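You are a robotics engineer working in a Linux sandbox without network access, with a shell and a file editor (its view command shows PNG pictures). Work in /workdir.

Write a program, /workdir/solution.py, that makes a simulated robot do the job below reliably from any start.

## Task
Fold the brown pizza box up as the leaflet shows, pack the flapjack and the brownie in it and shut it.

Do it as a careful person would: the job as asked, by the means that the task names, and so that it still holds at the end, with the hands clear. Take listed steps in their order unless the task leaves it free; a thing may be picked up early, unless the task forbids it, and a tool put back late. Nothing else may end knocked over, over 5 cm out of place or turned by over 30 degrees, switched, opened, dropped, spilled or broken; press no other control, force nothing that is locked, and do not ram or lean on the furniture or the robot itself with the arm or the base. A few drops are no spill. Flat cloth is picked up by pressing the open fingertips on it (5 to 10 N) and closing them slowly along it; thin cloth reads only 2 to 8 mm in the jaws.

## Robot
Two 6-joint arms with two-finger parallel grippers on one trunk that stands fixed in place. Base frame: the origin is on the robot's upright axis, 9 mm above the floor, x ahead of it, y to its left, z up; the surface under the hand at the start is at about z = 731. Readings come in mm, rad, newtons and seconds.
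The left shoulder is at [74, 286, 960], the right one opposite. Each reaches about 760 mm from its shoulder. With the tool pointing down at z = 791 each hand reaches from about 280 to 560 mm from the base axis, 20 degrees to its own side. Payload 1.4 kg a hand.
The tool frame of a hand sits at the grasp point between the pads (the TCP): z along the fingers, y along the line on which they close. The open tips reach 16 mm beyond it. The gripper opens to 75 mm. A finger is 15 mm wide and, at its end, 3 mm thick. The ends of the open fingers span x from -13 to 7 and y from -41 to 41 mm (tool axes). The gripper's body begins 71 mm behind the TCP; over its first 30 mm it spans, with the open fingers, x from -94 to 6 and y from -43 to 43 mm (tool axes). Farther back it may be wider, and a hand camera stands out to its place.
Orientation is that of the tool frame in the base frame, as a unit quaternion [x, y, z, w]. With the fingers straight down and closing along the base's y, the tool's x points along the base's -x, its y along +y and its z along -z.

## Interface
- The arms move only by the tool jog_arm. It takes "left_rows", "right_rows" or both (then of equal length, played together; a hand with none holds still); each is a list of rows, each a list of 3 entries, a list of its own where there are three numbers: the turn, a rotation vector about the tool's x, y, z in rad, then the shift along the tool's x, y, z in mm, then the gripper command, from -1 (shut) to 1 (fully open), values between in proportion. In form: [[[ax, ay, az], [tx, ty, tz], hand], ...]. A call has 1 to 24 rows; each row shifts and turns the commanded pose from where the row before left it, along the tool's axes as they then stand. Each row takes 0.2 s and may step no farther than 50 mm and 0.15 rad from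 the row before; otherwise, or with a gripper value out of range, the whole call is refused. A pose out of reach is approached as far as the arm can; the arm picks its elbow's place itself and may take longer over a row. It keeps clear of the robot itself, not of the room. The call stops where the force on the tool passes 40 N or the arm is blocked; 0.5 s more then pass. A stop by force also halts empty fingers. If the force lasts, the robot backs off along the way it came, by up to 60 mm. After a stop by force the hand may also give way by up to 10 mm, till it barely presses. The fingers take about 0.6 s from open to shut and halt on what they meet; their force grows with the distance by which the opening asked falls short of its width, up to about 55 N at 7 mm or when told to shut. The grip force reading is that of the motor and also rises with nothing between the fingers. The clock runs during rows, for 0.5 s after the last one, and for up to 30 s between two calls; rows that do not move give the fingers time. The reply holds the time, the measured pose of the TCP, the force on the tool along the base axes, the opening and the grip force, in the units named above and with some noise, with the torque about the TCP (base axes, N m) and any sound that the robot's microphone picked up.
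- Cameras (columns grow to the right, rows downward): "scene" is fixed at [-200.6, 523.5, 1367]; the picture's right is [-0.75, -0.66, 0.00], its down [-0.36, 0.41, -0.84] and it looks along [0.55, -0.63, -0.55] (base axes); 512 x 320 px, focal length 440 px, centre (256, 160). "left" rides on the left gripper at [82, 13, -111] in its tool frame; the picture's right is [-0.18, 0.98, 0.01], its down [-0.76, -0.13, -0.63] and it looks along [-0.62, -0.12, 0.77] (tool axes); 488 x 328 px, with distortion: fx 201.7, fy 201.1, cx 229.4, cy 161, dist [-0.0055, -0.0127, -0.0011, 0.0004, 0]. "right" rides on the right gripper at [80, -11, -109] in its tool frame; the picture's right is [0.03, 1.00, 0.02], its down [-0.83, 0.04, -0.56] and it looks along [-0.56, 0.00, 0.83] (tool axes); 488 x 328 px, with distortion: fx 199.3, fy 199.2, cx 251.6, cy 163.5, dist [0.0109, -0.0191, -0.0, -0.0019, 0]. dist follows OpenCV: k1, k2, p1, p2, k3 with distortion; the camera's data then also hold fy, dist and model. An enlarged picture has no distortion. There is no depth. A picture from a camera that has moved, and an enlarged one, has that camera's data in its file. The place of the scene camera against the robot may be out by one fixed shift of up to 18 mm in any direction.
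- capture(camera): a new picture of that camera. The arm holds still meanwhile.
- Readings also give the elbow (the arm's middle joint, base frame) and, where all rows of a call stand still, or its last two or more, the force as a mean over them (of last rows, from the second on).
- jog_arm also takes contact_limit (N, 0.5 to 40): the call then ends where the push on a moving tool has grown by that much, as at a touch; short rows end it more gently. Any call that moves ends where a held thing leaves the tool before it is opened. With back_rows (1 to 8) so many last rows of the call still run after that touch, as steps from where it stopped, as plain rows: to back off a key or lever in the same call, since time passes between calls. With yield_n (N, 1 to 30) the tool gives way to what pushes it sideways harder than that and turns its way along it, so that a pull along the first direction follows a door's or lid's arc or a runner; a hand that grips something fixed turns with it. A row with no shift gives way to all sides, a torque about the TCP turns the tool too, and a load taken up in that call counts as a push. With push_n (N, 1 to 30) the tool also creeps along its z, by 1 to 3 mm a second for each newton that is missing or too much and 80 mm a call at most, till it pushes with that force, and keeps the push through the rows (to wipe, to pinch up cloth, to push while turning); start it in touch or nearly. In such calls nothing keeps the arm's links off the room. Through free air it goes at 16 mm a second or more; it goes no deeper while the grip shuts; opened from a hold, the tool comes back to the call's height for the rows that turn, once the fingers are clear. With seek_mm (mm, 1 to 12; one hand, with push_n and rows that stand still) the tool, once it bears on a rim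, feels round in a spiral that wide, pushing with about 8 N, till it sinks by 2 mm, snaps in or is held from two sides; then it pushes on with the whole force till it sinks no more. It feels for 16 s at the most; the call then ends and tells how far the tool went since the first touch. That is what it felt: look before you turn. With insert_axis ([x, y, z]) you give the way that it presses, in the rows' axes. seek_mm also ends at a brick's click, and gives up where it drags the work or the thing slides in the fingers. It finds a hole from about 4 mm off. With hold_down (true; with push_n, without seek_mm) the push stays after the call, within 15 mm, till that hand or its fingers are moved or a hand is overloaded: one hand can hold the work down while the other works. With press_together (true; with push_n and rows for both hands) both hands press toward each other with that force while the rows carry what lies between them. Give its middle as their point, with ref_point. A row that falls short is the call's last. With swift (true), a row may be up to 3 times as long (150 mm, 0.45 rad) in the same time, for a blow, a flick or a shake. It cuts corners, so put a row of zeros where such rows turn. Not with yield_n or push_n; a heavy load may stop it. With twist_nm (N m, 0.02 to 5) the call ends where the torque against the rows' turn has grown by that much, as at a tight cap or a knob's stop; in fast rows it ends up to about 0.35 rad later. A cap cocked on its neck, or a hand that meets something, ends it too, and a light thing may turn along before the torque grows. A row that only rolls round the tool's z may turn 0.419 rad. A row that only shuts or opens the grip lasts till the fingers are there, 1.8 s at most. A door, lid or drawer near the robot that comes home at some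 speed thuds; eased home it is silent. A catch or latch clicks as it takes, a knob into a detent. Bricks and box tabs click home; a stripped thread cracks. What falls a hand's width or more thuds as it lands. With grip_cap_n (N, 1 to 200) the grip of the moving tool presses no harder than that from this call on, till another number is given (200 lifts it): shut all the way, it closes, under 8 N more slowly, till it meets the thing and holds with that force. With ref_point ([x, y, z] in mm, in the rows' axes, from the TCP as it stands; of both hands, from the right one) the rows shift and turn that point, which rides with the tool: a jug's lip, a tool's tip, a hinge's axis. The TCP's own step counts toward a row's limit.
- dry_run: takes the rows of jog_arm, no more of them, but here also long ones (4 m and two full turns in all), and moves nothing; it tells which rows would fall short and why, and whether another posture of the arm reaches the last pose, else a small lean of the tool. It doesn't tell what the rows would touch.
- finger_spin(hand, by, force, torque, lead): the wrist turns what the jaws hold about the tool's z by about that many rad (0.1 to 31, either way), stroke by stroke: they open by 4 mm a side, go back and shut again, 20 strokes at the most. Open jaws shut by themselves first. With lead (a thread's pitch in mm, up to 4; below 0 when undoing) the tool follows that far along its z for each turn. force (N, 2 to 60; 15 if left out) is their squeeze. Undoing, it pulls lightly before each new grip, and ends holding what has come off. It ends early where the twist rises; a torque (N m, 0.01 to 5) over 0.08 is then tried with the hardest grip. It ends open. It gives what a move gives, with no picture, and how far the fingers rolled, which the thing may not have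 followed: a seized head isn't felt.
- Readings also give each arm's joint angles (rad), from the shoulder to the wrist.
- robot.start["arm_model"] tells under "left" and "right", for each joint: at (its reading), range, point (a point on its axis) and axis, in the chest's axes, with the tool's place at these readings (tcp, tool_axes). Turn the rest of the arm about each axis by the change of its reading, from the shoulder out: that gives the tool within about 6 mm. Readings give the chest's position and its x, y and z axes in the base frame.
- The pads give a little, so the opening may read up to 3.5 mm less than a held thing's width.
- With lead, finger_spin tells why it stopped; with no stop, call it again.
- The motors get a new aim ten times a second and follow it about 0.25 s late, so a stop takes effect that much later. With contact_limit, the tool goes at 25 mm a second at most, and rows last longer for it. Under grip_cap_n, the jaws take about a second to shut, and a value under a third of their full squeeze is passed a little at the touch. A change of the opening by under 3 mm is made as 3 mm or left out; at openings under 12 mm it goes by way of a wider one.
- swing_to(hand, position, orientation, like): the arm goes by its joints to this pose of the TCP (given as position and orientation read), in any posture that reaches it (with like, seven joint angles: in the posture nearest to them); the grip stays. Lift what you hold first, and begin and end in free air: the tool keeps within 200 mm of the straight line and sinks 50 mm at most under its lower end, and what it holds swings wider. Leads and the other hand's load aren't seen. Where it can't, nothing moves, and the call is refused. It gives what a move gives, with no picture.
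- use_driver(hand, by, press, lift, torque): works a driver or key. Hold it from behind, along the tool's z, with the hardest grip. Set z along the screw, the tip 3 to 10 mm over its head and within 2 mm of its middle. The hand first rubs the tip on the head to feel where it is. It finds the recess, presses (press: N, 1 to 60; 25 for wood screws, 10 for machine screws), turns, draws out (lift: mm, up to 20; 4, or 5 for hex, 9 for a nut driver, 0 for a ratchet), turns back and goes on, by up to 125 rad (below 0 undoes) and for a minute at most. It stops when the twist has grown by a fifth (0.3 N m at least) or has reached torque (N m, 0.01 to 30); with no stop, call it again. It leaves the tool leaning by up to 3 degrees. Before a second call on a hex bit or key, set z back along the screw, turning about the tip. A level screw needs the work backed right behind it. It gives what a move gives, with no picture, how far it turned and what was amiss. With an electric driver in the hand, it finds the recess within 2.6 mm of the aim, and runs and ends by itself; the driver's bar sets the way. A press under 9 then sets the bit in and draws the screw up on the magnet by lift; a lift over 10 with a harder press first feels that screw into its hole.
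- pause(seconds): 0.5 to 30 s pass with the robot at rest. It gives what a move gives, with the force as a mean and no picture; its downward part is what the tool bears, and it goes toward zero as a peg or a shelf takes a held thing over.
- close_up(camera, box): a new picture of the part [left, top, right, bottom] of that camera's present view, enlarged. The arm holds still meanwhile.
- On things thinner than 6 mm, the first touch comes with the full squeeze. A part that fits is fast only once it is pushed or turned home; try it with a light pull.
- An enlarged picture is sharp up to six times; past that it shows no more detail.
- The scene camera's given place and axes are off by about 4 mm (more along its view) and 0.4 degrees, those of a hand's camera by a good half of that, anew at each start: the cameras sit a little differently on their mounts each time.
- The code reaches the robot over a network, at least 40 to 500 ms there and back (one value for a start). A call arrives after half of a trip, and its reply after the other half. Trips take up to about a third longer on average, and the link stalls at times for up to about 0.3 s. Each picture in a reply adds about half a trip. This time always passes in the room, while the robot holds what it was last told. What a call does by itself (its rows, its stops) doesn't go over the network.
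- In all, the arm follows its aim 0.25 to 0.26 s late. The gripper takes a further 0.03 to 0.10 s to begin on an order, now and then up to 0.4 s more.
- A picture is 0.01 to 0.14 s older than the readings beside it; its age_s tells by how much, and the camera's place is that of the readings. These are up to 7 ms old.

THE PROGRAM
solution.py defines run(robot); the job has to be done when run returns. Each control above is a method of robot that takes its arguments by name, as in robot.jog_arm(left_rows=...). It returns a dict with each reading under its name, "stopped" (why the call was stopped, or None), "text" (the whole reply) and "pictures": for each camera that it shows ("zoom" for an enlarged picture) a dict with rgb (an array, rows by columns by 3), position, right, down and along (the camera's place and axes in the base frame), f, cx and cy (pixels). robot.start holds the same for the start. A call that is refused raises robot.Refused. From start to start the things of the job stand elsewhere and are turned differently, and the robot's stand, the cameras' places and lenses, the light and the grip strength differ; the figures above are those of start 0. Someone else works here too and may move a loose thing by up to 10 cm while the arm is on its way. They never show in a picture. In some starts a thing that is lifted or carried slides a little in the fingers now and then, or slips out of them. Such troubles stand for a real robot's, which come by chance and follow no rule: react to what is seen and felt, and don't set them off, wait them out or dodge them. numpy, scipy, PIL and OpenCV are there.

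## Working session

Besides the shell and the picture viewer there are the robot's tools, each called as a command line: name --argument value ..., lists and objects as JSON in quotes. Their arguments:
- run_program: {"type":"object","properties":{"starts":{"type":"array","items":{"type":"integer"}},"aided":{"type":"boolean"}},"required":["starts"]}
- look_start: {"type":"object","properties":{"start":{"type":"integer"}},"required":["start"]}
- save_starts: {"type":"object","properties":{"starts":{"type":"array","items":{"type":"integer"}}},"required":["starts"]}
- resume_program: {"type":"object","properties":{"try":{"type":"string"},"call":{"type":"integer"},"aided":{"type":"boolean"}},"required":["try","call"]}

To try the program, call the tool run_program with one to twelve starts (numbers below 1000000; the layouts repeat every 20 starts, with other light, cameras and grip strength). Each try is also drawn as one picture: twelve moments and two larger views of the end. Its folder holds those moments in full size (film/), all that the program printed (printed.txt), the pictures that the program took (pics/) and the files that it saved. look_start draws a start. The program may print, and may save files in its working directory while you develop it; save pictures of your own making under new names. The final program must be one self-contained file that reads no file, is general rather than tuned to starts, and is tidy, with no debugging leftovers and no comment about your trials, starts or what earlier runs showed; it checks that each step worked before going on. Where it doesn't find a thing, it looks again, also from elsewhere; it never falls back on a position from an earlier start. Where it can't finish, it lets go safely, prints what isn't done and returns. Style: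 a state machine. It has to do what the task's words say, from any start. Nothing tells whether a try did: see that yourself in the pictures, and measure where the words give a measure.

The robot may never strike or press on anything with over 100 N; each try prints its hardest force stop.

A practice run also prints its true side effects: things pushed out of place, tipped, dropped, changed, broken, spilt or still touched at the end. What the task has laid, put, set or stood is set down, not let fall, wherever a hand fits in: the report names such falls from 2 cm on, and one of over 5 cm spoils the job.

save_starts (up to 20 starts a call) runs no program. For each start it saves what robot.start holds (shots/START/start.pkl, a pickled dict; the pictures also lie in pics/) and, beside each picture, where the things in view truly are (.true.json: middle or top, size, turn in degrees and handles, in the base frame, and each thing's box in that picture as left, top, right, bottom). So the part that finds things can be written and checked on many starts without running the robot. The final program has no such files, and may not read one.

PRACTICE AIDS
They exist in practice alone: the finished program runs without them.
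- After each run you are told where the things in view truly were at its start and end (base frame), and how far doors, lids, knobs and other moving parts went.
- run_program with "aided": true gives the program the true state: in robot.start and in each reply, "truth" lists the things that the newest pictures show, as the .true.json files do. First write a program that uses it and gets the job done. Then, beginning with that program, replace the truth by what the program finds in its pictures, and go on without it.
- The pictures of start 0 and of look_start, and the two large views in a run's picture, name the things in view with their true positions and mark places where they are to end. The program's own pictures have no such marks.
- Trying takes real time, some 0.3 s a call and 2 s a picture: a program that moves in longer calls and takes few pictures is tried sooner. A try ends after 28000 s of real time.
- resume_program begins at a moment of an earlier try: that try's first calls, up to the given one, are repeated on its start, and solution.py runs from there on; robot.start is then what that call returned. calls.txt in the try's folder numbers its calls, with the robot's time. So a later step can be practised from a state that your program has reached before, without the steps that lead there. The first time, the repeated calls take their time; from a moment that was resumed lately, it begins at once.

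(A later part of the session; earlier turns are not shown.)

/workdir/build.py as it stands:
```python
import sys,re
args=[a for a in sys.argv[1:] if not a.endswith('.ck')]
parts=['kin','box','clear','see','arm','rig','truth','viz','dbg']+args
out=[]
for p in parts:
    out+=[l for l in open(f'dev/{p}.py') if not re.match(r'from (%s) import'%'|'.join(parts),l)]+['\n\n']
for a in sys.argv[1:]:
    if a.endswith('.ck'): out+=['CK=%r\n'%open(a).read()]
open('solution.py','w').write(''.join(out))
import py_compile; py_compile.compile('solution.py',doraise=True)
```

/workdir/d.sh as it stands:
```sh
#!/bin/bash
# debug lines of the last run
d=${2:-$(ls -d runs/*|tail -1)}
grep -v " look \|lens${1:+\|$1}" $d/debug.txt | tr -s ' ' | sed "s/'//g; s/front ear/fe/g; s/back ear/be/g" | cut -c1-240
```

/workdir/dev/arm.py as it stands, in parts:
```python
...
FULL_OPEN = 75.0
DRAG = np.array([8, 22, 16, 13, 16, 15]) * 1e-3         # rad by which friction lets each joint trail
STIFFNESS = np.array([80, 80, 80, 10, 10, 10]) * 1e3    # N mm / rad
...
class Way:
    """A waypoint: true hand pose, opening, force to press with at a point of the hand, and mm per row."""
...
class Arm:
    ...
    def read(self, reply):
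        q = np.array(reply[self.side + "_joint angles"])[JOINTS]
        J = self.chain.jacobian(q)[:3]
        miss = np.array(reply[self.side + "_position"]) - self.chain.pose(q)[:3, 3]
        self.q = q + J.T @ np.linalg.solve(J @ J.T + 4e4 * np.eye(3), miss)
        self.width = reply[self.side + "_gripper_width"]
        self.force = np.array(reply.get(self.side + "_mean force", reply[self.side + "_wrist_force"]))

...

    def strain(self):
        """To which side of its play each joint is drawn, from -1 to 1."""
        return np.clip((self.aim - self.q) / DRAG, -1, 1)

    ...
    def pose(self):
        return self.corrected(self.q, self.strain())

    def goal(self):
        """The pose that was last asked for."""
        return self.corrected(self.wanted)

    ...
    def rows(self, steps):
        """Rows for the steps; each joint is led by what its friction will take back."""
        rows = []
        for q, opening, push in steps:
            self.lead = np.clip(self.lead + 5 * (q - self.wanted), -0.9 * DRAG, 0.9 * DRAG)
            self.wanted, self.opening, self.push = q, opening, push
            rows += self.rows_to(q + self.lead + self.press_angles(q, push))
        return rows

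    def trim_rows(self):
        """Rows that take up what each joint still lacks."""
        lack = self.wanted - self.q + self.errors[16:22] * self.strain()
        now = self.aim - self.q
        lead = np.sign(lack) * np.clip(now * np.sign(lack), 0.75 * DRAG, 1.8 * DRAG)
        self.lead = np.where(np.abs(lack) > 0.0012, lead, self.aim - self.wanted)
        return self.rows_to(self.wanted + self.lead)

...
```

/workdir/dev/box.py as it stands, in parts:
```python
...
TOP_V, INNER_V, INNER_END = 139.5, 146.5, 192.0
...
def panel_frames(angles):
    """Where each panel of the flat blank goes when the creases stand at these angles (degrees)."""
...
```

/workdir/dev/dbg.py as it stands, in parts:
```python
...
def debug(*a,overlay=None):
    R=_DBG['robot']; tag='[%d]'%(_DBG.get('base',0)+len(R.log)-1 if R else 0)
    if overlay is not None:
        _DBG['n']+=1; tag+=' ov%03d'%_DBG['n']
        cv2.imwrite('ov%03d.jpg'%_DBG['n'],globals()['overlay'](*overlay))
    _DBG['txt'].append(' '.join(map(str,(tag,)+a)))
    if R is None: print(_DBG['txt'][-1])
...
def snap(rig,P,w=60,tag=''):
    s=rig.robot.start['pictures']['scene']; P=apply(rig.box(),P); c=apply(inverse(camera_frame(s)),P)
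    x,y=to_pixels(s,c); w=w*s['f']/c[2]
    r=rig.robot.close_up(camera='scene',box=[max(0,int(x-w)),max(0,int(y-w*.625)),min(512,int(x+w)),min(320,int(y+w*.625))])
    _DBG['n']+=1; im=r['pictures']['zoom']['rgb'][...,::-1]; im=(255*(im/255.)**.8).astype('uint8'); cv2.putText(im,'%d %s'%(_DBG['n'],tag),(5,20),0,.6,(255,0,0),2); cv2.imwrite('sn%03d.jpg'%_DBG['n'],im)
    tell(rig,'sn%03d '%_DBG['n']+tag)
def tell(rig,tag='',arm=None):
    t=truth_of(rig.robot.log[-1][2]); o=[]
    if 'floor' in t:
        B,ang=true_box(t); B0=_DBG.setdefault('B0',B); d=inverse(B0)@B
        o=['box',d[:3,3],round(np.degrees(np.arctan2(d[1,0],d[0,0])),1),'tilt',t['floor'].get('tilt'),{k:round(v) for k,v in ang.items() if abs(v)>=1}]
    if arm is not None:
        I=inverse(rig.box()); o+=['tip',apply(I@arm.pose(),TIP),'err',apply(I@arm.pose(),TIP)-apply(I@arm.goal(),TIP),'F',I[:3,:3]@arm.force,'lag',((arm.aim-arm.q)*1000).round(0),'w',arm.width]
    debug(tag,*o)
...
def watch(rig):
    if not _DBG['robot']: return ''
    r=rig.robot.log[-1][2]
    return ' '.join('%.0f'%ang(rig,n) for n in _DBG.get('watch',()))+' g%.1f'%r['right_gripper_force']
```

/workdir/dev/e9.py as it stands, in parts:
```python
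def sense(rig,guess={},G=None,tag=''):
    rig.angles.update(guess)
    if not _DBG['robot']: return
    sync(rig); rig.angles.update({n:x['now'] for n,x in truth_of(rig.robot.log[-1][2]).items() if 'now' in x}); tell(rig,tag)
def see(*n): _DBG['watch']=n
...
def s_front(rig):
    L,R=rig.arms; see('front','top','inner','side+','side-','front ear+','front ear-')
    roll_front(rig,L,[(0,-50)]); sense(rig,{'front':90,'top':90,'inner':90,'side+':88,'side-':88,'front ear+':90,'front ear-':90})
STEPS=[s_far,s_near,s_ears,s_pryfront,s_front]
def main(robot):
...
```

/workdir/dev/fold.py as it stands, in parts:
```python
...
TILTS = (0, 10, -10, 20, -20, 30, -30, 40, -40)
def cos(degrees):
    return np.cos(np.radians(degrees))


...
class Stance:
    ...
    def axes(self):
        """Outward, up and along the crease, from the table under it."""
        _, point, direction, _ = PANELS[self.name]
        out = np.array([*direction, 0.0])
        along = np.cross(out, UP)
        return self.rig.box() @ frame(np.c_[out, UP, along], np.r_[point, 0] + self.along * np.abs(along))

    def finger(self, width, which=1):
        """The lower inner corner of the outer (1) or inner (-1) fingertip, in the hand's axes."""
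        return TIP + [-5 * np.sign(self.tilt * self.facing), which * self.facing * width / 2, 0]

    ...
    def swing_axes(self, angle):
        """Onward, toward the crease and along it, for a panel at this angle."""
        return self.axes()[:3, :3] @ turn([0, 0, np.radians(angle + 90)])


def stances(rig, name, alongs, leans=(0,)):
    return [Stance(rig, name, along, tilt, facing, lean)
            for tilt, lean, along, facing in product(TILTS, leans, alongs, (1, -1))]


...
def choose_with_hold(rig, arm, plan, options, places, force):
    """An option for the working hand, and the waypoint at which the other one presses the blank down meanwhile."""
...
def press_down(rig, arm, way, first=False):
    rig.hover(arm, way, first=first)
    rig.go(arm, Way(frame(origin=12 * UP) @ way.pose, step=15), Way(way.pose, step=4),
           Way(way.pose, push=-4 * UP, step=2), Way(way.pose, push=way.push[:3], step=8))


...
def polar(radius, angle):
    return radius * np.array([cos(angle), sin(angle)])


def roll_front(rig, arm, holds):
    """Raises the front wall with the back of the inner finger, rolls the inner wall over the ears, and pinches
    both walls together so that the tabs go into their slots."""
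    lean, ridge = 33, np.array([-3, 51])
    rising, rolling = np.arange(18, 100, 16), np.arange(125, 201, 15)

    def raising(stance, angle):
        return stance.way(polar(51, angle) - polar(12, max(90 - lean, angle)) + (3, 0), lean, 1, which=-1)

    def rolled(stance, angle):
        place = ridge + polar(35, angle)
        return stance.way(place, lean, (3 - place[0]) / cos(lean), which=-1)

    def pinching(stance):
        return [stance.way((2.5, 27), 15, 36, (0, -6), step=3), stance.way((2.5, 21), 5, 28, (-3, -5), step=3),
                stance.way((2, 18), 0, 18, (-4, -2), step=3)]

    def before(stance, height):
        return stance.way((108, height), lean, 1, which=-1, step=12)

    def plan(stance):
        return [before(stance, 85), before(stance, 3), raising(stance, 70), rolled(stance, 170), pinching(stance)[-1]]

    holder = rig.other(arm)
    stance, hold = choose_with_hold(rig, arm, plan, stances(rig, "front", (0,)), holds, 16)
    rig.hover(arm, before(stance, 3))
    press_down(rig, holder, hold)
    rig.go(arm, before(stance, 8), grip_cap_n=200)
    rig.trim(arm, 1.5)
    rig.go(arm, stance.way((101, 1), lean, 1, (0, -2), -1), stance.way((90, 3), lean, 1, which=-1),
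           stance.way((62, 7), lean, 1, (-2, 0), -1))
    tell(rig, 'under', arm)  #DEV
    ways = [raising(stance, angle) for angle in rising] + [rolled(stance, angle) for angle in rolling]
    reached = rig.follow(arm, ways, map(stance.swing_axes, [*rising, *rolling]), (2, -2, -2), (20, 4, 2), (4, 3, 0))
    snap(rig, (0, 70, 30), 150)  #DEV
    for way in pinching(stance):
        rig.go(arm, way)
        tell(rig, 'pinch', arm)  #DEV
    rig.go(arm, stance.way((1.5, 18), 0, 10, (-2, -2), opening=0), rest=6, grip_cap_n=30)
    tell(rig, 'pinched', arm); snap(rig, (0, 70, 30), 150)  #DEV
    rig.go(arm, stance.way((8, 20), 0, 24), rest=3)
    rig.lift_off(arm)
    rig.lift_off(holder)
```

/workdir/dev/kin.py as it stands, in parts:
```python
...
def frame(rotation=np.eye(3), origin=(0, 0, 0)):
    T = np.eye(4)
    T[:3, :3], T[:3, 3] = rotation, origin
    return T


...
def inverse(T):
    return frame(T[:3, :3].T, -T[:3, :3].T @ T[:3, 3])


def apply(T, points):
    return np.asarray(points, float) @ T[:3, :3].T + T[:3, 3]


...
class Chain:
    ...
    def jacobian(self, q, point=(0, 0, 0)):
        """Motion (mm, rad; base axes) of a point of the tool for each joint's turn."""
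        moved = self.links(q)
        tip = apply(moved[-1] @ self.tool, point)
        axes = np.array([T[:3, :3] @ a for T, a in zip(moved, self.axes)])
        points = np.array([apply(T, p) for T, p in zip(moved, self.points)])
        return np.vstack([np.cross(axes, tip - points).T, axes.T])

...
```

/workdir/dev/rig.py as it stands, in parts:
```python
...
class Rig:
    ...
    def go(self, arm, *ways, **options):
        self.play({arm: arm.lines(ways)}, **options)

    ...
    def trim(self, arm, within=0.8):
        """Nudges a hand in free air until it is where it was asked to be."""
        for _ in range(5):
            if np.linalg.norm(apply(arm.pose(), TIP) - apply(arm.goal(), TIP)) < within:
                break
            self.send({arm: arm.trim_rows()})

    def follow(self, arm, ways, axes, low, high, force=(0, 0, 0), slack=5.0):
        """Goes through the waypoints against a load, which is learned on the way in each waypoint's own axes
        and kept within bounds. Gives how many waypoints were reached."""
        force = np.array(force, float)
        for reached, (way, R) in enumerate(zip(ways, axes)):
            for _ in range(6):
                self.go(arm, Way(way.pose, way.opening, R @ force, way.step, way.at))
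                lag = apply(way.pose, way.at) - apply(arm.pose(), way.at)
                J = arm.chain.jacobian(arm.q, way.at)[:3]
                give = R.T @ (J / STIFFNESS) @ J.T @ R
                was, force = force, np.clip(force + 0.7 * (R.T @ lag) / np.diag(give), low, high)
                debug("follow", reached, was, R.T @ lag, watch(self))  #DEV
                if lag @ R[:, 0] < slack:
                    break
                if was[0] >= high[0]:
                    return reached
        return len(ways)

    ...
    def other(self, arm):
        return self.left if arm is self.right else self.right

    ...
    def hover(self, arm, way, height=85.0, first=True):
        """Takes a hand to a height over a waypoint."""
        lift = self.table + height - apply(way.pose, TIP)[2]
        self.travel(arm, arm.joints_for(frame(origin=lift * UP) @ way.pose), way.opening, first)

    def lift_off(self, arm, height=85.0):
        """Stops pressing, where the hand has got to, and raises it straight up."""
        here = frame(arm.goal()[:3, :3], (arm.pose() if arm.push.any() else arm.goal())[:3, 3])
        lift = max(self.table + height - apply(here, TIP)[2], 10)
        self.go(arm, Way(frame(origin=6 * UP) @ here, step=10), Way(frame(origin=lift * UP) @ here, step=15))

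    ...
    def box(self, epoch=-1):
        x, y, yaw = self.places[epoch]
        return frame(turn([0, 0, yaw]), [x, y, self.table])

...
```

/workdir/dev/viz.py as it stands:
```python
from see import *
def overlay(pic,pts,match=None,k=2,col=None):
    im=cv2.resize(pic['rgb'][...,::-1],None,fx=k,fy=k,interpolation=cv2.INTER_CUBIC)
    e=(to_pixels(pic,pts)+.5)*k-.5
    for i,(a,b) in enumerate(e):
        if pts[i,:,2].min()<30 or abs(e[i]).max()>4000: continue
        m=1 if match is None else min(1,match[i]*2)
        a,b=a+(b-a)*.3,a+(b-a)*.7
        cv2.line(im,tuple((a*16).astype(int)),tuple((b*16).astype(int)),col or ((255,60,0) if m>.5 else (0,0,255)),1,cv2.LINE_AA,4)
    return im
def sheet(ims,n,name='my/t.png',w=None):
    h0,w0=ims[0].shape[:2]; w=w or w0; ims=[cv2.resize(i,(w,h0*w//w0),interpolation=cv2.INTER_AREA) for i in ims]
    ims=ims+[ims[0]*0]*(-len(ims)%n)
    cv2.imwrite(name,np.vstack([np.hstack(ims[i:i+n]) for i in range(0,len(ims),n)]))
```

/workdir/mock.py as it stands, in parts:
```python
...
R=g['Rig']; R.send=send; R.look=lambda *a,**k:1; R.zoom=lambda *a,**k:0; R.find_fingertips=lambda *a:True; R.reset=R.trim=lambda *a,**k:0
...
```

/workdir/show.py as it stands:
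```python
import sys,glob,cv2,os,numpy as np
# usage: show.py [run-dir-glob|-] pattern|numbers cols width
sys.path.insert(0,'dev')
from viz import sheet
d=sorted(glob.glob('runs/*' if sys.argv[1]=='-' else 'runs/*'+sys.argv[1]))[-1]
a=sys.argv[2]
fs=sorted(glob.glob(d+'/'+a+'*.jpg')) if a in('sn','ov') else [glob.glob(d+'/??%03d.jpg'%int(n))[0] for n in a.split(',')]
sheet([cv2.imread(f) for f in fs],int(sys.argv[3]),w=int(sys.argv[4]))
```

```bash
cd /workdir && python3 - <<'E'
p='/workdir/dev/arm.py'; s=open(p).read()
s=s.replace('''DRAG = np.array([8, 22, 16, 13, 16, 15]) * 1e-3 ''','''DRAG = np.array([7, 21, 15, 13, 15, 15]) * 1e-3 ''')
s=s.replace('''    def strain(self):''','''    def back_drag(self, q):
        """The friction against turning each joint backward; the shoulder then lifts the arm's weight."""
        reach = np.linalg.norm((self.chain.pose(q)[:3, 3] - self.chain.points[0])[:2])
        return np.r_[DRAG[0], 0.003 + 6e-5 * reach, DRAG[2:]]

    def strain(self):''')
s=s.replace("-0.9 * DRAG, 0.9 * DRAG)","-0.95 * self.back_drag(q), 0.95 * DRAG)")
s=s.replace("""        lead = np.sign(lack) * np.clip(now * np.sign(lack), 0.75 * DRAG, 1.8 * DRAG)""","""        drag = np.where(lack > 0, DRAG, self.back_drag(self.q))
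        lead = np.sign(lack) * np.clip(now * np.sign(lack), 0.75 * drag, 1.6 * drag)""")
open(p,'w').write(s)
p='/workdir/dev/rig.py'; s=open(p).read()
a=s.index("                lag = apply(way.pose, way.at)"); b=s.index("        return len(ways)")
s=s[:a]+'''                lag = R.T @ (apply(way.pose, way.at) - apply(arm.pose(), way.at))
                give = (R.T @ arm.chain.jacobian(arm.q, way.at)[:3]) ** 2 @ (1 / STIFFNESS)
                was, force = force, np.clip(force + 0.7 * lag / give, low, high)
                debug("follow", reached, was, lag, watch(self))  #DEV
                if lag[0] < slack and abs(force[1] - was[1]) * give[1] < slack:
                    break
                if lag[0] >= slack and was[0] >= high[0]:
                    return reached
'''+s[b:]
open(p,'w').write(s)
p='/workdir/dev/fold.py'; s=open(p).read()
a=s.index("def roll_front"); 
s=s[:a]+'''def roll_front(rig, arm, holds):
    """Raises the front wall with the back of the inner finger, rolls the inner wall over the ears, and pinches
    both walls together so that the tabs go into their slots."""
    lean, ridge, bite = 24, np.array([-3, 51]), 15
    lifting, rolling = np.arange(10, 41, 10), np.arange(125, 201, 15)

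    def leading(stance, place, push=(0, 0), step=5):
        return stance.way(place + np.array([2.5, 0]), lean, 1, push, -1, step=step)

    def edge(stance):
        return apply(inverse(stance.axes()) @ rig.box() @ panel_frames(rig.angles)["inner"], (0, INNER_END, 0))[:2]

    def rolled(stance, angle):
        place = ridge + polar(33, angle)
        return stance.way(place, lean, (3 - place[0]) / cos(lean), which=-1)

    def pinching(stance):
        return [stance.way((2.5, 27), 15, 34, (0, -3), step=3), stance.way((2.5, 21), 5, 26, (-2, -3), step=3),
                stance.way((2, 18), 0, 18, (-3, -1), step=3)]

    def plan(stance):
        return [leading(stance, place) for place in ((110, 85), (110, 3), (30, 80))] + [rolled(stance, 170), pinching(stance)[-1]]

    holder = rig.other(arm)
    stance, hold = choose_with_hold(rig, arm, plan, stances(rig, "front", (0,)), holds, 16)
    rig.hover(arm, leading(stance, (110, 3)))
    press_down(rig, holder, hold)
    rig.go(arm, leading(stance, (109, 8), step=12), grip_cap_n=200)
    rig.trim(arm, 1.5)
    rig.go(arm, leading(stance, (102, 1), (0, -2)), leading(stance, (100, 1), (-3, 0)))
    rig.follow(arm, [leading(stance, polar(97, angle)) for angle in lifting], map(stance.swing_axes, lifting),
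               (1, 0, -2), (8, 3, 2), (2, 2, 0))
    rig.go(arm, leading(stance, polar(100, 25)), leading(stance, (115, 25)))
    sense(rig, {'front': 20, 'top': 5, 'inner': 10})  #DEV
    out, up = edge(stance)
    touch = edge(stance) - polar(bite, 90 - lean)
    rig.go(arm, leading(stance, touch + (8, 0)))
    rig.trim(arm, 1.5)
    rig.go(arm, leading(stance, touch, (-1.5, 0)))
    rising = np.linspace(np.degrees(np.arctan2(up, out)) + 12, 96, 5)
    ways = [leading(stance, polar(96, angle) - polar(bite, max(90 - lean, angle + 15))) for angle in rising]
    ways += [rolled(stance, angle) for angle in rolling]
    reached = rig.follow(arm, ways, map(stance.swing_axes, [*rising, *rolling]), (1, -3, -2), (16, 3, 2), (2, 1, 0))
    snap(rig, (0, 70, 30), 150)  #DEV
    for way in pinching(stance):
        rig.go(arm, way)
        tell(rig, 'pinch', arm)  #DEV
    rig.go(arm, stance.way((1.5, 18), 0, 10, (-2, -1), opening=0), rest=6, grip_cap_n=30)
    tell(rig, 'pinched', arm); snap(rig, (0, 70, 30), 150)  #DEV
    rig.go(arm, stance.way((8, 20), 0, 24), rest=3)
    rig.lift_off(arm)
    rig.lift_off(holder)
'''
open(p,'w').write(s)
E
python3 build.py fold e9 runs/030_start9/s_pryfront.ck && python3 mock.py 9 | tail -3
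```

```text
close: hands 36 trunk 143 margin 0.11 ['try: STEPS[i](rig)']
close: hands 39 trunk 143 margin 0.11 ['try: STEPS[i](rig)']
9 ok 42.800000000000004 s
```

resume_program --try "030_start9" --call 171 --aided true

```text
start 9: the program ran to its end; ended at 536 s after 50 calls; force stops 0; side effects: none; picture: runs/032_start9/film.png
truly, at the start (base frame, mm): brown pizza box middle [367.0, -165.0, 742.0], turned 173.0 degrees; flapjack middle [423.0, 169.0, 761.0], turned 75.0 degrees; brown pizza box inside top [367.0, -167.0, 744.0], turned 173.0 degrees; brownie middle [338.0, 215.0, 761.0], turned -106.0 degrees; brown pizza box right side middle [257.0, -151.0, 742.0], turned to 0.0 degrees (shut 90.0, open 0.0); brown pizza box right front ear middle [272.0, -35.0, 742.0], turned to -0.0 degrees (shut 90.0, open 0.0); brown pizza box front wall middle [382.0, -50.0, 742.0], turned to -0.0 degrees (shut 90.0, open 0.0); brown pizza box right back ear middle [243.0, -265.0, 742.0], turned to 0.0 degrees (shut 90.0, open 0.0); brown pizza box back wall middle [353.0, -280.0, 742.0], turned to -0.0 degrees (shut 90.0, open 0.0); brown pizza box wall top middle [385.0, -23.0, 742.0], turned to -0.0 degrees (shut 90.0, open 0.0); brown pizza box inner wall middle [388.0, 4.0, 742.0], turned to 0.0 degrees (shut 90.0, open 0.0); brown pizza box left side middle [477.0, -179.0, 742.0], turned to 0.0 degrees (shut 90.0, open 0.0); brown pizza box left front ear middle [492.0, -62.0, 742.0], turned to -0.0 degrees (shut 90.0, open 0.0); brown pizza box left back ear middle [462.0, -293.0, 742.0], turned to 0.0 degrees (shut 90.0, open 0.0); brown pizza box right lid wing middle [239.0, -380.0, 742.0], turned to 0.0 degrees (shut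 90.0, open 0.0); brown pizza box lid middle [339.0, -389.0, 742.0], turned to 0.0 degrees (shut 90.0, open 0.0)
truly, at the end (base frame, mm): brown pizza box middle [366.0, -158.0, 743.0], turned 179.0 degrees; flapjack middle [423.0, 169.0, 761.0], turned 75.0 degrees; brown pizza box inside top [366.0, -160.0, 744.0], turned 179.0 degrees; brownie middle [338.0, 215.0, 761.0], turned -106.0 degrees; brown pizza box inner wall middle [369.0, -45.0, 813.0], turned to 12.3 degrees (shut 90.0, open 0.0); brown pizza box wall top middle [369.0, -41.0, 787.0], turned to 30.7 degrees (shut 90.0, open 0.0); brown pizza box front wall middle [369.0, -53.0, 763.0], turned to 57.9 degrees (shut 90.0, open 0.0); brown pizza box left back ear middle [432.0, -252.0, 773.0], turned to 80.7 degrees (shut 90.0, open 0.0); brown pizza box right back ear middle [296.0, -251.0, 773.0], turned to 75.2 degrees (shut 90.0, open 0.0); brown pizza box left front ear middle [435.0, -67.0, 774.0], turned to 81.1 degrees (shut 90.0, open 0.0); brown pizza box right front ear middle [303.0, -64.0, 774.0], turned to 82.7 degrees (shut 90.0, open 0.0); brown pizza box back wall middle [364.0, -274.0, 742.0], turned to -0.0 degrees (shut 90.0, open 0.0); brown pizza box right side middle [273.0, -155.0, 766.0], turned to 73.1 degrees (shut 90.0, open 0.0); brown pizza box left side middle [460.0, -160.0, 766.0], turned to 72.8 degrees (shut 90.0, open 0.0); brown pizza box lid middle [361.0, -384.0, 742.0], turned to 0.0 degrees (shut 90.0, open 0.0); brown pizza box right lid wing middle [260.0, -385.0, 743.0], turned to 0.0 degrees (shut 90.0, open 0.0)
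truly, parts that move: brown pizza box right side turns from 90 (shut) to 0 (open) degrees: 0 at the start, 0 to 74.9 on the way, 73.1 at the end; brown pizza box right front ear turns from 90 (shut) to 0 (open) degrees: -0 at the start, -0 to 140.5 on the way, 82.7 at the end; brown pizza box front wall turns from 90 (shut) to 0 (open) degrees: -0 at the start, -0 to 100.5 on the way, 57.9 at the end; brown pizza box right back ear turns from 90 (shut) to 0 (open) degrees: 0 at the start, 0 to 75.3 on the way, 75.2 at the end; brown pizza box back wall turns from 90 (shut) to 0 (open) degrees: -0 at the start, -0 to -0 on the way, -0 at the end; brown pizza box wall top turns from 90 (shut) to 0 (open) degrees: -0 at the start, -0 to 57.2 on the way, 30.7 at the end; brown pizza box inner wall turns from 90 (shut) to 0 (open) degrees: 0 at the start, 0 to 26.1 on the way, 12.3 at the end; brown pizza box left side turns from 90 (shut) to 0 (open) degrees: 0 at the start, 0 to 74.9 on the way, 72.8 at the end
```

```bash
cd /workdir && ./d.sh | sed 's/be[+-]: [0-9]*,* *//g'; python3 show.py - sn 2 512
```

```text
[172] sn001 box [-2.5 6.7 0.8] 5.4 tilt 0 {inner: 7, fe-: 80, fe+: 81, side-: 68, side+: 71, }
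[172] box [-2.5 6.7 0.8] 5.4 tilt 0 {inner: 7, fe-: 80, fe+: 81, side-: 68, side+: 71, }
[172] ! choose left ((front, 0, 0, 1, 0), ((0, -50), -65, 0, 1)) 0.2 5 30
[184] follow 0 [2. 2. 0.] [ 1.6 0.2 -0.4] 4 3 11 71 68 80 80 g0.1
[185] follow 1 [ 2.3 2. -0. ] [ 1.7 -1.1 -0.7] 10 7 15 71 68 80 80 g0.0
[186] follow 2 [ 2.5 1.8 -0.1] [ 1.1 -2.3 -0.5] 16 10 19 71 68 80 80 g0.1
[187] follow 3 [ 2.6 1.2 -0.1] [ 0.1 -1.9 -0.5] 26 10 19 71 68 80 80 g0.0
[188] box [-2.1 6.8 0.3] 5.5 tilt 0 {inner: 8, front: 8, side-: 68, side+: 71, fe+: 80, fe-: 80}
[192] follow 0 [2. 1. 0.] [3.2 5. 0.2] 15 4 12 71 68 80 80 g0.2
[193] follow 1 [2.4 2.2 0. ] [1.1 2.1 0.3] 25 12 22 71 68 80 80 g0.0
[194] follow 2 [2.5 2.9 0. ] [-1.1 0. -0.1] 47 10 20 71 68 80 80 g0.0
[195] follow 3 [2.4 2.9 0. ] [ 1. -3.5 -0.1] 66 8 16 71 68 80 80 g0.1
[196] follow 4 [2.5 2.1 0. ] [-1.2 -4.4 -0.3] 86 7 16 71 68 88 88 g0.0
[197] follow 5 [ 2.4 1.5 -0. ] [ 2.4 -3. -0.3] 96 9 18 71 68 108 105 g0.0
[198] follow 6 [ 3.1 1.2 -0. ] [ 4.7 -1.9 -0.7] 97 12 22 70 68 114 109 g0.0
[199] follow 7 [ 4.6 1.1 -0.1] [ 2.6 -0.1 -1.1] 99 25 25 68 67 119 116 g0.2
[200] follow 8 [ 5.3 1.1 -0.2] [ 5.6 1.1 -0.8] 100 31 26 68 68 124 124 g0.1
[201] follow 8 [ 6.2 1.2 -0.3] [ 4.7 1.2 -1. ] 100 32 26 68 68 124 125 g0.2
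[202] follow 9 [ 7. 1.3 -0.4] [10.7 0.1 -0.9] 100 36 26 69 69 128 128 g0.1
[203] follow 9 [ 8.3 1.3 -0.5] [ 9.3 -0.3 -1.6] 100 38 26 70 70 130 130 g0.0
[204] follow 9 [ 9.5 1.3 -0.6] [ 8.4 0.2 -0.5] 100 39 26 70 70 131 131 g0.1
[205] follow 9 [10.5 1.3 -0.6] [7.6 0.7 0.8] 100 40 26 71 71 132 132 g0.1
[206] follow 9 [11.5 1.4 -0.6] [ 6.5 -0.6 -0.5] 100 41 26 71 71 133 133 g0.2
[207] follow 9 [12.3 1.3 -0.6] [ 6.1 -0.2 0.3] 100 42 26 72 72 134 134 g0.0
[208] follow 10 [13. 1.3 -0.6] [10.8 -3.6 2.1] 100 43 26 72 72 134 135 g0.0
[209] follow 10 [14.1 0.6 -0.4] [10.3 -3. 2.3] 100 44 26 72 72 135 135 g0.0
[210] follow 10 [15.1 -0.1 -0.2] [ 9.7 -3. 2.3] 100 45 26 73 73 136 136 g0.0
[211] follow 10 [16. -0.7 0. ] [ 9.2 -2.9 2.3] 100 46 26 74 74 137 137 g0.1
[212] sn002 box [-2. 7. 0.3] 5.7 tilt 0 {top: 46, inner: 26, front: 100, fe+: 137, fe-: 137, side-: 74, side+: 74}
[213] pinch box [-1.8 7. 0.3] 5.7 tilt 0 {top: 48, inner: 26, front: 99, fe+: 138, fe-: 138, side-: 74, side+: 74} tip [ 1.6 69.5 50. ] err [ 1.6 -8.1 18.5] F [-7.4 8.3 7.3] lag [ 11. 49. 31. -17. 80. 8.] w 33.8
[214] pinch box [-1.7 7.1 0.3] 5.7 tilt 0 {top: 48, inner: 25, front: 100, fe+: 139, fe-: 139, side-: 74, side+: 74} tip [ 1.9 67.8 52.5] err [ 1.9 -13.2 30.3] F [-8. 10.9 11.3] lag [ 19. 77. 13. -49. 65. 23.] w 26.8
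[215] pinch box [-1.7 6.9 0.3] 5.7 tilt 0 {top: 52, inner: 21, front: 100, fe+: 140, fe-: 140, side-: 75, side+: 75} tip [ 2.3 67.4 54. ] err [ 2.3 -17.1 35.9] F [-8.9 12.9 9.9] lag [ 19. 70. 19. -70. 45. 29.] w 17.2
[216] pinched box [-1.7 7. 0.2] 5.7 tilt 0 {inner: 21, top: 53, front: 99, fe+: 139, fe-: 139, side-: 75, side+: 75} tip [ 4. 61.5 55.4] err [ 3.9 -26.5 37.4] F [ 6.6 -7.1 10.2] lag [ -1. 32. 36. -38. 67. -11.] w 0.0
[217] sn003 box [-1.7 7. 0.2] 5.7 tilt 0 {inner: 21, top: 53, front: 99, fe+: 139, fe-: 139, side-: 75, side+: 75}
[220] box [-1.8 7. 0.5] 5.8 tilt 0 {inner: 12, top: 31, front: 58, fe+: 81, fe-: 83, side-: 73, side+: 73}
[221] sn004 box [-1.8 7. 0.5] 5.8 tilt 0 {inner: 12, top: 31, front: 58, fe+: 81, fe-: 83, side-: 73, side+: 73}
[221] checkpoint s_front call 221
```

View /workdir/my/t.png

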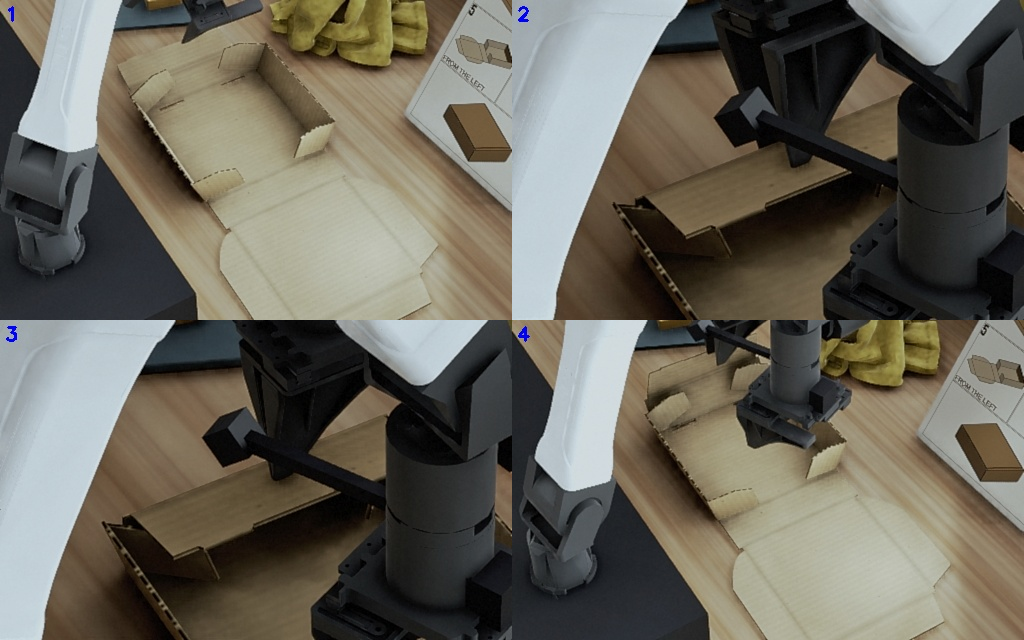

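```bash
cd /workdir; python3 - <<'E'
p='/workdir/dev/fold.py'; s=open(p).read()
a=s.index("def roll_front"); 
s=s[:a]+'''def roll_front(rig, arm, holds):
    """Raises the front wall with the back of the inner finger, rolls the inner wall over the ears, and pinches
    both walls together so that the tabs go into their slots."""
    lean, bite = 24, 11
    shapes = [dict(front=front, top=curl / 2, inner=curl / 2) for front, curl in (
        (18, 40), (26, 56), (42, 64), (58, 64), (73, 64), (86, 64), (86, 80), (85, 96), (84, 112), (84, 128))]

    def leading(stance, place, push=(0, 0), step=5, width=1):
        return stance.way(place + np.array([2.5, 0]), lean, width, push, -1, step=step)

    def on_edge(stance, shape):
        T = inverse(stance.axes()) @ rig.box() @ panel_frames(shape)["inner"]
        slope = shape["front"] + shape["top"] + shape["inner"]
        return apply(T, (0, INNER_END, 0))[:2] - polar(bite, max(90 - lean, slope))

    def bending(stance, shape):
        place = on_edge(stance, shape)
        return leading(stance, place, width=(5 - place[0]) / cos(lean) if shape["front"] > 80 else 1)

    def pinching(stance):
        return [stance.way((4, 19), 15, 35, (0, -3), step=3), stance.way((2.5, 18), 5, 27, (-2, -2), step=3),
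                stance.way((2, 17), 0, 18, (-3, -1), step=3)]

    def plan(stance):
        return ([leading(stance, (110, height)) for height in (85, 3)]
                + [bending(stance, shape) for shape in shapes[3::3]] + pinching(stance)[-1:])

    holder = rig.other(arm)
    stance, hold = choose_with_hold(rig, arm, plan, stances(rig, "front", (0,)), holds, 16)
    rig.hover(arm, leading(stance, (110, 3)))
    press_down(rig, holder, hold)
    rig.go(arm, leading(stance, (109, 8), step=12), grip_cap_n=200)
    rig.trim(arm, 1.5)
    rig.go(arm, leading(stance, (102, 1), (0, -2)), leading(stance, (100, 1), (-3, 0)))
    lifting = (10, 20, 30, 40, 50)
    rig.follow(arm, [leading(stance, polar(98 - angle / 12, angle)) for angle in lifting],
               map(stance.swing_axes, lifting), (1, 0, -2), (8, 3, 2), (2, 2, 0))
    rig.go(arm, leading(stance, polar(100, 30)), leading(stance, (115, 30)))
    sense(rig, {'front': 16, 'top': 5, 'inner': 10})  #DEV
    touch = on_edge(stance, rig.angles)
    rig.go(arm, leading(stance, touch + (8, 0)))
    rig.trim(arm, 1.5)
    rig.go(arm, leading(stance, touch, (-1.5, 0)))
    shapes = [shape for shape in shapes if on_edge(stance, shape)[1] > touch[1] + 5]
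    reached = rig.follow(arm, [bending(stance, shape) for shape in shapes],
                         [stance.swing_axes(sum(shape.values())) for shape in shapes], (1, -3, -2), (18, 4, 2), (2, 1.5, 0))
    snap(rig, (0, 70, 30), 150)  #DEV
    for way in pinching(stance):
        rig.go(arm, way)
        tell(rig, 'pinch', arm)  #DEV
    rig.go(arm, stance.way((1.5, 17), 0, 10, (-2, -1), opening=0), rest=6, grip_cap_n=30)
    tell(rig, 'pinched', arm); snap(rig, (0, 70, 30), 150)  #DEV
    rig.go(arm, stance.way((8, 20), 0, 24), rest=3)
    rig.lift_off(arm)
    rig.lift_off(holder)
'''
open(p,'w').write(s)
E
python3 build.py fold e9 runs/030_start9/s_pryfront.ck && python3 mock.py 9 | tail -3
```

```text
close: hands 36 trunk 143 margin 0.11 ['try: STEPS[i](rig)']
close: hands 39 trunk 143 margin 0.11 ['try: STEPS[i](rig)']
9 ok 44.0 s
```

resume_program --try "030_start9" --call 171 --aided true

```text
start 9: the program ran to its end; ended at 544 s after 55 calls; force stops 0; side effects: bake box inner is still touched; picture: runs/033_start9/film.png
truly, at the start (base frame, mm): brown pizza box middle [367.0, -165.0, 742.0], turned 173.0 degrees; flapjack middle [423.0, 169.0, 761.0], turned 75.0 degrees; brown pizza box inside top [367.0, -167.0, 744.0], turned 173.0 degrees; brownie middle [338.0, 215.0, 761.0], turned -106.0 degrees; brown pizza box right side middle [257.0, -151.0, 742.0], turned to 0.0 degrees (shut 90.0, open 0.0); brown pizza box right front ear middle [272.0, -35.0, 742.0], turned to -0.0 degrees (shut 90.0, open 0.0); brown pizza box front wall middle [382.0, -50.0, 742.0], turned to -0.0 degrees (shut 90.0, open 0.0); brown pizza box right back ear middle [243.0, -265.0, 742.0], turned to 0.0 degrees (shut 90.0, open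 0.0); brown pizza box back wall middle [353.0, -280.0, 742.0], turned to -0.0 degrees (shut 90.0, open 0.0); brown pizza box wall top middle [385.0, -23.0, 742.0], turned to -0.0 degrees (shut 90.0, open 0.0); brown pizza box inner wall middle [388.0, 4.0, 742.0], turned to 0.0 degrees (shut 90.0, open 0.0); brown pizza box left side middle [477.0, -179.0, 742.0], turned to 0.0 degrees (shut 90.0, open 0.0); brown pizza box left front ear middle [492.0, -62.0, 742.0], turned to -0.0 degrees (shut 90.0, open 0.0); brown pizza box left back ear middle [462.0, -293.0, 742.0], turned to 0.0 degrees (shut 90.0, open 0.0); brown pizza box right lid wing middle [239.0, -380.0, 742.0], turned to 0.0 degrees (shut 90.0, open 0.0); brown pizza box lid middle [339.0, -389.0, 742.0], turned to 0.0 degrees (shut 90.0, open 0.0)
truly, at the end (base frame, mm): brown pizza box middle [366.0, -158.0, 743.0], turned 179.0 degrees; flapjack middle [423.0, 169.0, 761.0], turned 75.0 degrees; brown pizza box inside top [366.0, -159.0, 744.0], turned 179.0 degrees; brownie middle [338.0, 215.0, 761.0], turned -106.0 degrees; brown pizza box inner wall middle [369.0, -51.0, 815.0], turned to 20.0 degrees (shut 90.0, open 0.0); brown pizza box wall top middle [369.0, -44.0, 789.0], turned to 23.7 degrees (shut 90.0, open 0.0); brown pizza box front wall middle [369.0, -55.0, 764.0], turned to 62.9 degrees (shut 90.0, open 0.0); brown pizza box left front ear middle [435.0, -67.0, 774.0], turned to 80.9 degrees (shut 90.0, open 0.0); brown pizza box left back ear middle [432.0, -252.0, 773.0], turned to 80.7 degrees (shut 90.0, open 0.0); brown pizza box right back ear middle [296.0, -251.0, 773.0], turned to 75.2 degrees (shut 90.0, open 0.0); brown pizza box right front ear middle [303.0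, -64.0, 774.0], turned to 82.1 degrees (shut 90.0, open 0.0); brown pizza box back wall middle [364.0, -273.0, 742.0], turned to -0.0 degrees (shut 90.0, open 0.0); brown pizza box right side middle [273.0, -155.0, 766.0], turned to 73.2 degrees (shut 90.0, open 0.0); brown pizza box left side middle [460.0, -160.0, 766.0], turned to 72.3 degrees (shut 90.0, open 0.0); brown pizza box lid middle [361.0, -384.0, 742.0], turned to 0.0 degrees (shut 90.0, open 0.0); brown pizza box right lid wing middle [260.0, -385.0, 743.0], turned to 0.0 degrees (shut 90.0, open 0.0)
truly, parts that move: brown pizza box right side turns from 90 (shut) to 0 (open) degrees: 0 at the start, 0 to 76.1 on the way, 73.2 at the end; brown pizza box right front ear turns from 90 (shut) to 0 (open) degrees: -0 at the start, -0 to 140 on the way, 82.1 at the end; brown pizza box front wall turns from 90 (shut) to 0 (open) degrees: -0 at the start, -0 to 100.3 on the way, 62.9 at the end; brown pizza box right back ear turns from 90 (shut) to 0 (open) degrees: 0 at the start, 0 to 75.3 on the way, 75.2 at the end; brown pizza box back wall turns from 90 (shut) to 0 (open) degrees: -0 at the start, -0 to -0 on the way, -0 at the end; brown pizza box wall top turns from 90 (shut) to 0 (open) degrees: -0 at the start, -0.1 to 45.2 on the way, 23.7 at the end; brown pizza box inner wall turns from 90 (shut) to 0 (open) degrees: 0 at the start, 0 to 38.3 on the way, 20 at the end; brown pizza box left side turns from 90 (shut) to 0 (open) degrees: 0 at the start, 0 to 76.2 on the way, 72.3 at the end
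```

```bash
cd /workdir && ./d.sh | sed 's/be[+-]: [0-9]*,* *//g'; python3 show.py - sn 2 512
```

```text
[172] sn001 box [-2.5 6.7 0.8] 5.4 tilt 0 {inner: 7, fe-: 80, fe+: 81, side-: 68, side+: 71, }
[172] box [-2.5 6.7 0.8] 5.4 tilt 0 {inner: 7, fe-: 80, fe+: 81, side-: 68, side+: 71, }
[172] ! choose left ((front, 0, 0, 1, 0), ((0, -50), -65, 0, 1)) 0.2 5 30
[183] follow 0 [2. 2. 0.] [ 0.7 -0.3 0.5] 5 3 11 71 68 80 80 g0.2
[184] follow 1 [2.1 1.9 0. ] [ 2.6 -0.6 0.6] 10 6 15 71 68 80 80 g0.1
[185] follow 2 [2.5 1.8 0.1] [ 3.5 -1.3 0.3] 15 10 19 71 68 80 80 g0.0
[186] follow 3 [2.9 1.5 0.1] [-1.3 -0.9 0.4] 26 11 21 71 68 80 80 g0.1
[187] follow 4 [2.8 1.2 0.2] [-1.3 -0. 0.6] 36 11 21 71 68 80 80 g0.0
[188] box [-2. 6.8 0.3] 5.5 tilt 0 {inner: 9, front: 14, side-: 68, side+: 71, fe+: 80, fe-: 80}
[192] follow 0 [2. 1.5 0. ] [5.4 1.5 0.8] 25 6 15 71 68 80 80 g0.0
[193] follow 0 [2.6 2.1 0.1] [4.8 1.7 0.9] 25 6 16 71 68 80 80 g0.0
[194] follow 1 [3.1 2.7 0.2] [ 4.9 -1.8 1.1] 34 12 22 71 68 80 80 g0.0
[195] follow 2 [3.7 2.3 0.3] [ 5.1 -10.6 0.4] 51 9 17 71 68 80 80 g0.0
[196] follow 2 [4.6 0.9 0.3] [ 2.4 -8.1 0.7] 55 8 16 71 68 80 80 g0.0
[197] follow 2 [ 5. -0.2 0.4] [-1.9 -4.3 0.6] 60 7 16 71 68 80 80 g0.1
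[198] follow 3 [ 4.6 -0.7 0.4] [-3.5 -2.2 -0.6] 78 6 15 71 68 85 84 g0.0
[199] follow 4 [ 3.7 -0.9 0.4] [-3.4 -1.2 -2.5] 93 6 15 71 68 98 96 g0.0
[200] follow 5 [ 2.6 -1. 0.1] [ 2.4 0.9 -2.6] 98 13 21 70 67 116 111 g0.0
[201] follow 6 [ 3.3 -1. -0.1] [ 4.5 3.9 -2.4] 99 22 25 67 66 121 116 g0.0
[202] follow 7 [ 4.1 -0.5 -0.3] [10.6 4.5 -3.1] 100 28 26 66 66 121 122 g0.0
[203] follow 7 [ 5.5 0.1 -0.6] [ 8.1 5.6 -2.4] 100 30 27 67 67 124 124 g0.1
[204] follow 7 [ 6.6 0.9 -0.9] [ 7.2 5.2 -2.5] 100 31 27 67 67 124 125 g0.0
[205] follow 7 [ 7.5 1.6 -1.1] [ 5.7 4.1 -2.4] 100 32 28 68 68 126 126 g0.1
[206] follow 7 [ 8.3 2.2 -1.3] [ 3.9 4.3 -2. ] 100 34 29 69 68 128 128 g0.0
[207] follow 8 [ 8.8 2.8 -1.5] [12.1 3. -1.1] 100 37 31 70 70 130 130 g0.0
[208] follow 8 [10. 3.4 -1.6] [11.5 3. -0.6] 100 37 31 71 71 130 130 g0.0
[209] follow 8 [11.2 4. -1.6] [10.4 2.9 -0.7] 99 38 32 71 71 131 131 g0.1
[210] follow 8 [12.2 4. -1.7] [ 9.8 2.9 -0.6] 99 38 32 71 71 131 131 g0.0
[211] follow 8 [13.2 4. -1.8] [ 8.9 2.8 -0.7] 99 38 33 72 72 132 132 g0.0
[212] follow 8 [14.1 4. -1.8] [6.4 2.1 0.9] 99 38 34 72 72 133 133 g0.1
[213] follow 9 [14.8 4. -1.8] [13.8 -3.3 0.4] 98 39 36 73 73 133 133 g0.0
[214] follow 9 [16. 3. -1.7] [13.2 -3.4 0.5] 98 40 36 74 74 134 134 g0.1
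[215] follow 9 [17.1 2. -1.7] [12.4 -2.9 0.6] 98 40 37 74 74 135 135 g0.1
[216] follow 9 [18. 1.1 -1.6] [11.8 -2.5 0.8] 98 40 38 75 75 136 136 g0.0
[217] sn002 box [-1.9 7.2 0.4] 5.7 tilt 0 {top: 40, inner: 38, front: 98, fe+: 136, fe-: 136, side-: 75, side+: 75}
[218] pinch box [-1.8 7.2 0.5] 5.7 tilt 0 {top: 41, inner: 38, front: 98, fe+: 137, fe-: 137, side-: 76, side+: 76} tip [ 3.3 69.6 48. ] err [ 3.2 -9. 24.4] F [-6. 7.6 9.2] lag [15. 71. 10. 1. 89. 11.] w 36.2
[219] pinch box [-1.8 7.2 0.5] 5.7 tilt 0 {top: 41, inner: 38, front: 98, fe+: 138, fe-: 138, side-: 76, side+: 76} tip [ 3.6 69.9 52.1] err [ 3.6 -10.6 32.9] F [-7.4 12. 11.3] lag [ 22. 75. 16. -58. 53. 28.] w 27.8
[220] pinch box [-1.8 7.2 0.3] 5.7 tilt 0 {top: 42, inner: 34, front: 99, fe+: 140, fe-: 140, side-: 75, side+: 75} tip [ 3.9 69.2 53.9] err [ 3.9 -15.3 36.8] F [-8.4 13.1 11.6] lag [ 22. 72. 21. -74. 40. 30.] w 18.4
[221] pinched box [-1.8 7.2 0.3] 5.6 tilt 0 {inner: 30, top: 45, front: 99, fe+: 136, fe-: 136, side-: 75, side+: 75} tip [ 5. 68.8 55.4] err [ 4.9 -19.1 38.4] F [ 6.9 -6.6 10.3] lag [ 2. 34. 38. -60. 48. -4.] w 0.0
[222] sn003 box [-1.8 7.2 0.3] 5.6 tilt 0 {inner: 30, top: 45, front: 99, fe+: 136, fe-: 136, side-: 75, side+: 75}
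[225] box [-1.9 7. 0.5] 5.8 tilt 0 {inner: 20, top: 24, front: 63, fe+: 81, fe-: 82, side-: 73, side+: 72}
[226] sn004 box [-1.9 7. 0.5] 5.8 tilt 0 {inner: 20, top: 24, front: 63, fe+: 81, fe-: 82, side-: 73, side+: 72}
[226] checkpoint s_front call 226
```

```bash
cd /workdir; python3 - <<'E'
p='/workdir/dev/fold.py'; s=open(p).read()
a=s.index("def roll_front"); 
s=s[:a]+'''class FrontStance(Stance):
    """A way for a hand to work on the front wall from outside, with the back of its inner finger."""

    def leading(self, place, push=(0, 0), step=5, width=1):
        return self.way(place + np.array([2.5, 0]), self.lean, width, push, -1, step=step)

    def on_edge(self, shape, bite):
        """Where the fingertip lies when it reaches a bite past the inner wall's edge."""
        T = inverse(self.axes()) @ self.rig.box() @ panel_frames(dict(zip(FRONT, shape)))["inner"]
        return apply(T, (0, INNER_END, 0))[:2] - polar(bite, max(90 - self.lean, sum(shape)))

    def rolling(self, shape):
        """The inner finger on the inner wall, the outer one behind the front wall."""
        place = self.on_edge(shape, 10)
        return self.leading(place, width=max((5 - place[0]) / cos(self.lean), 1))

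    def pinching(self):
        return [self.way((4, 19), 15, 35, (0, -3), step=3), self.way((2.5, 18), 5, 27, (-2, -2), step=3),
                self.way((2, 17), 0, 18, (-3, -1), step=3)]


FRONT = ("front", "top", "inner")


def take_front_stance(rig, arm, height):
    """Brings a hand before the front wall, and has the other one hold the box."""
    def plan(stance):
        return ([stance.leading((110, up)) for up in (85, height)] + stance.pinching()[-1:]
                + [stance.rolling(shape) for shape in ((60, 20, 20), (95, 40, 40))])

    options = [FrontStance(rig, "front", 0, tilt, facing, 24) for tilt, facing in product(TILTS, (1, -1))]
    stance, hold = choose_with_hold(rig, arm, plan, options, [(0, -50)], 16)
    rig.hover(arm, stance.leading((110, height)))
    press_down(rig, rig.other(arm), hold)
    return stance


def raise_front(rig, arm):
    """Lifts the inner wall's edge, takes a deeper bite of it, and pushes the front wall upright and the creases
    on top of it as far as they go."""
    stance = take_front_stance(rig, arm, 3)
    leading = stance.leading
    rig.go(arm, leading((109, 8), step=12), grip_cap_n=200)
    rig.trim(arm, 1.5)
    rig.go(arm, leading((102, 1), (0, -2)), leading((100, 1), (-3, 0)))
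    lifting = (10, 20, 30, 40, 50)
    rig.follow(arm, [leading(polar(98 - angle / 12, angle)) for angle in lifting],
               map(stance.swing_axes, lifting), (1, 0, -2), (8, 3, 2), (2, 2, 0))
    rig.go(arm, leading(polar(100, 30)), leading((115, 30)))
    sense(rig, {'front': 16, 'top': 5, 'inner': 10})  #DEV
    touch = stance.on_edge([rig.angles[name] for name in FRONT], 11)
    rig.go(arm, leading(touch + (8, 0)))
    rig.trim(arm, 1.5)
    rig.go(arm, leading(touch, (-1.5, 0)))
    shapes = [(25, 8, 18), (42, 8, 18), (60, 8, 18), (78, 8, 18), (94, 10, 20), (99, 24, 26), (100, 38, 34)]
    rig.follow(arm, [leading(stance.on_edge(shape, 11)) for shape in shapes],
               [stance.swing_axes(sum(shape)) for shape in shapes], (1, -3, -2), (9, 1.5, 2), (2, 1, 0))
    rig.go(arm, leading((0, 88)), leading((50, 80)), leading((70, 85)))
    rig.lift_off(rig.other(arm))


def roll_inner(rig, arm):
    """Rolls the inner wall down over the ears, and pinches both walls together so that the tabs go home."""
    stance = take_front_stance(rig, arm, 60)
    touch = stance.on_edge([rig.angles[name] for name in FRONT], 10)
    rig.go(arm, stance.leading(touch + (10, 0), step=12), grip_cap_n=200)
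    rig.trim(arm, 1.5)
    shapes = [(70, 26, 26), (78, 34, 32), (82, 41, 39), (83, 49, 47), (84, 56, 56), (84, 64, 64)]
    reached = rig.follow(arm, [stance.rolling(shape) for shape in shapes],
                         [stance.swing_axes(sum(shape)) for shape in shapes], (1, -2, -2), (18, 2.5, 2), (2, 0.5, 0))
    snap(rig, (0, 70, 30), 150)  #DEV
    for way in stance.pinching():
        rig.go(arm, way)
        tell(rig, 'pinch', arm)  #DEV
    rig.go(arm, stance.way((1.5, 17), 0, 10, (-2, -1), opening=0), rest=6, grip_cap_n=30)
    tell(rig, 'pinched', arm); snap(rig, (0, 70, 30), 150)  #DEV
    rig.go(arm, stance.way((8, 20), 0, 24), rest=3)
    rig.lift_off(arm)
    rig.lift_off(rig.other(arm))
'''
open(p,'w').write(s)
p='/workdir/dev/e9.py'; s=open(p).read()
s=s.replace("    roll_front(rig,L,[(0,-50)]); sense","""    raise_front(rig,L); sense(rig,{'front':60,'top':20,'inner':20})
def s_roll(rig):
    L,R=rig.arms; see('front','top','inner','side+','side-','front ear+','front ear-')
    rig.go(L,Way(frame(origin=(0,70,15))@L.goal())); sense(rig)
    roll_inner(rig,L); sense""").replace("s_front]","s_front,s_roll]")
open(p,'w').write(s)
E
python3 build.py fold e9 runs/033_start9/s_front.ck && python3 mock.py 9 | tail -3
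```

```text
[0] ! choose left (('front', 0, -10, 1, 24), ((0, -50), -65, 0, 1)) 13.0 1 30
9 ok 24.400000000000002 s
```

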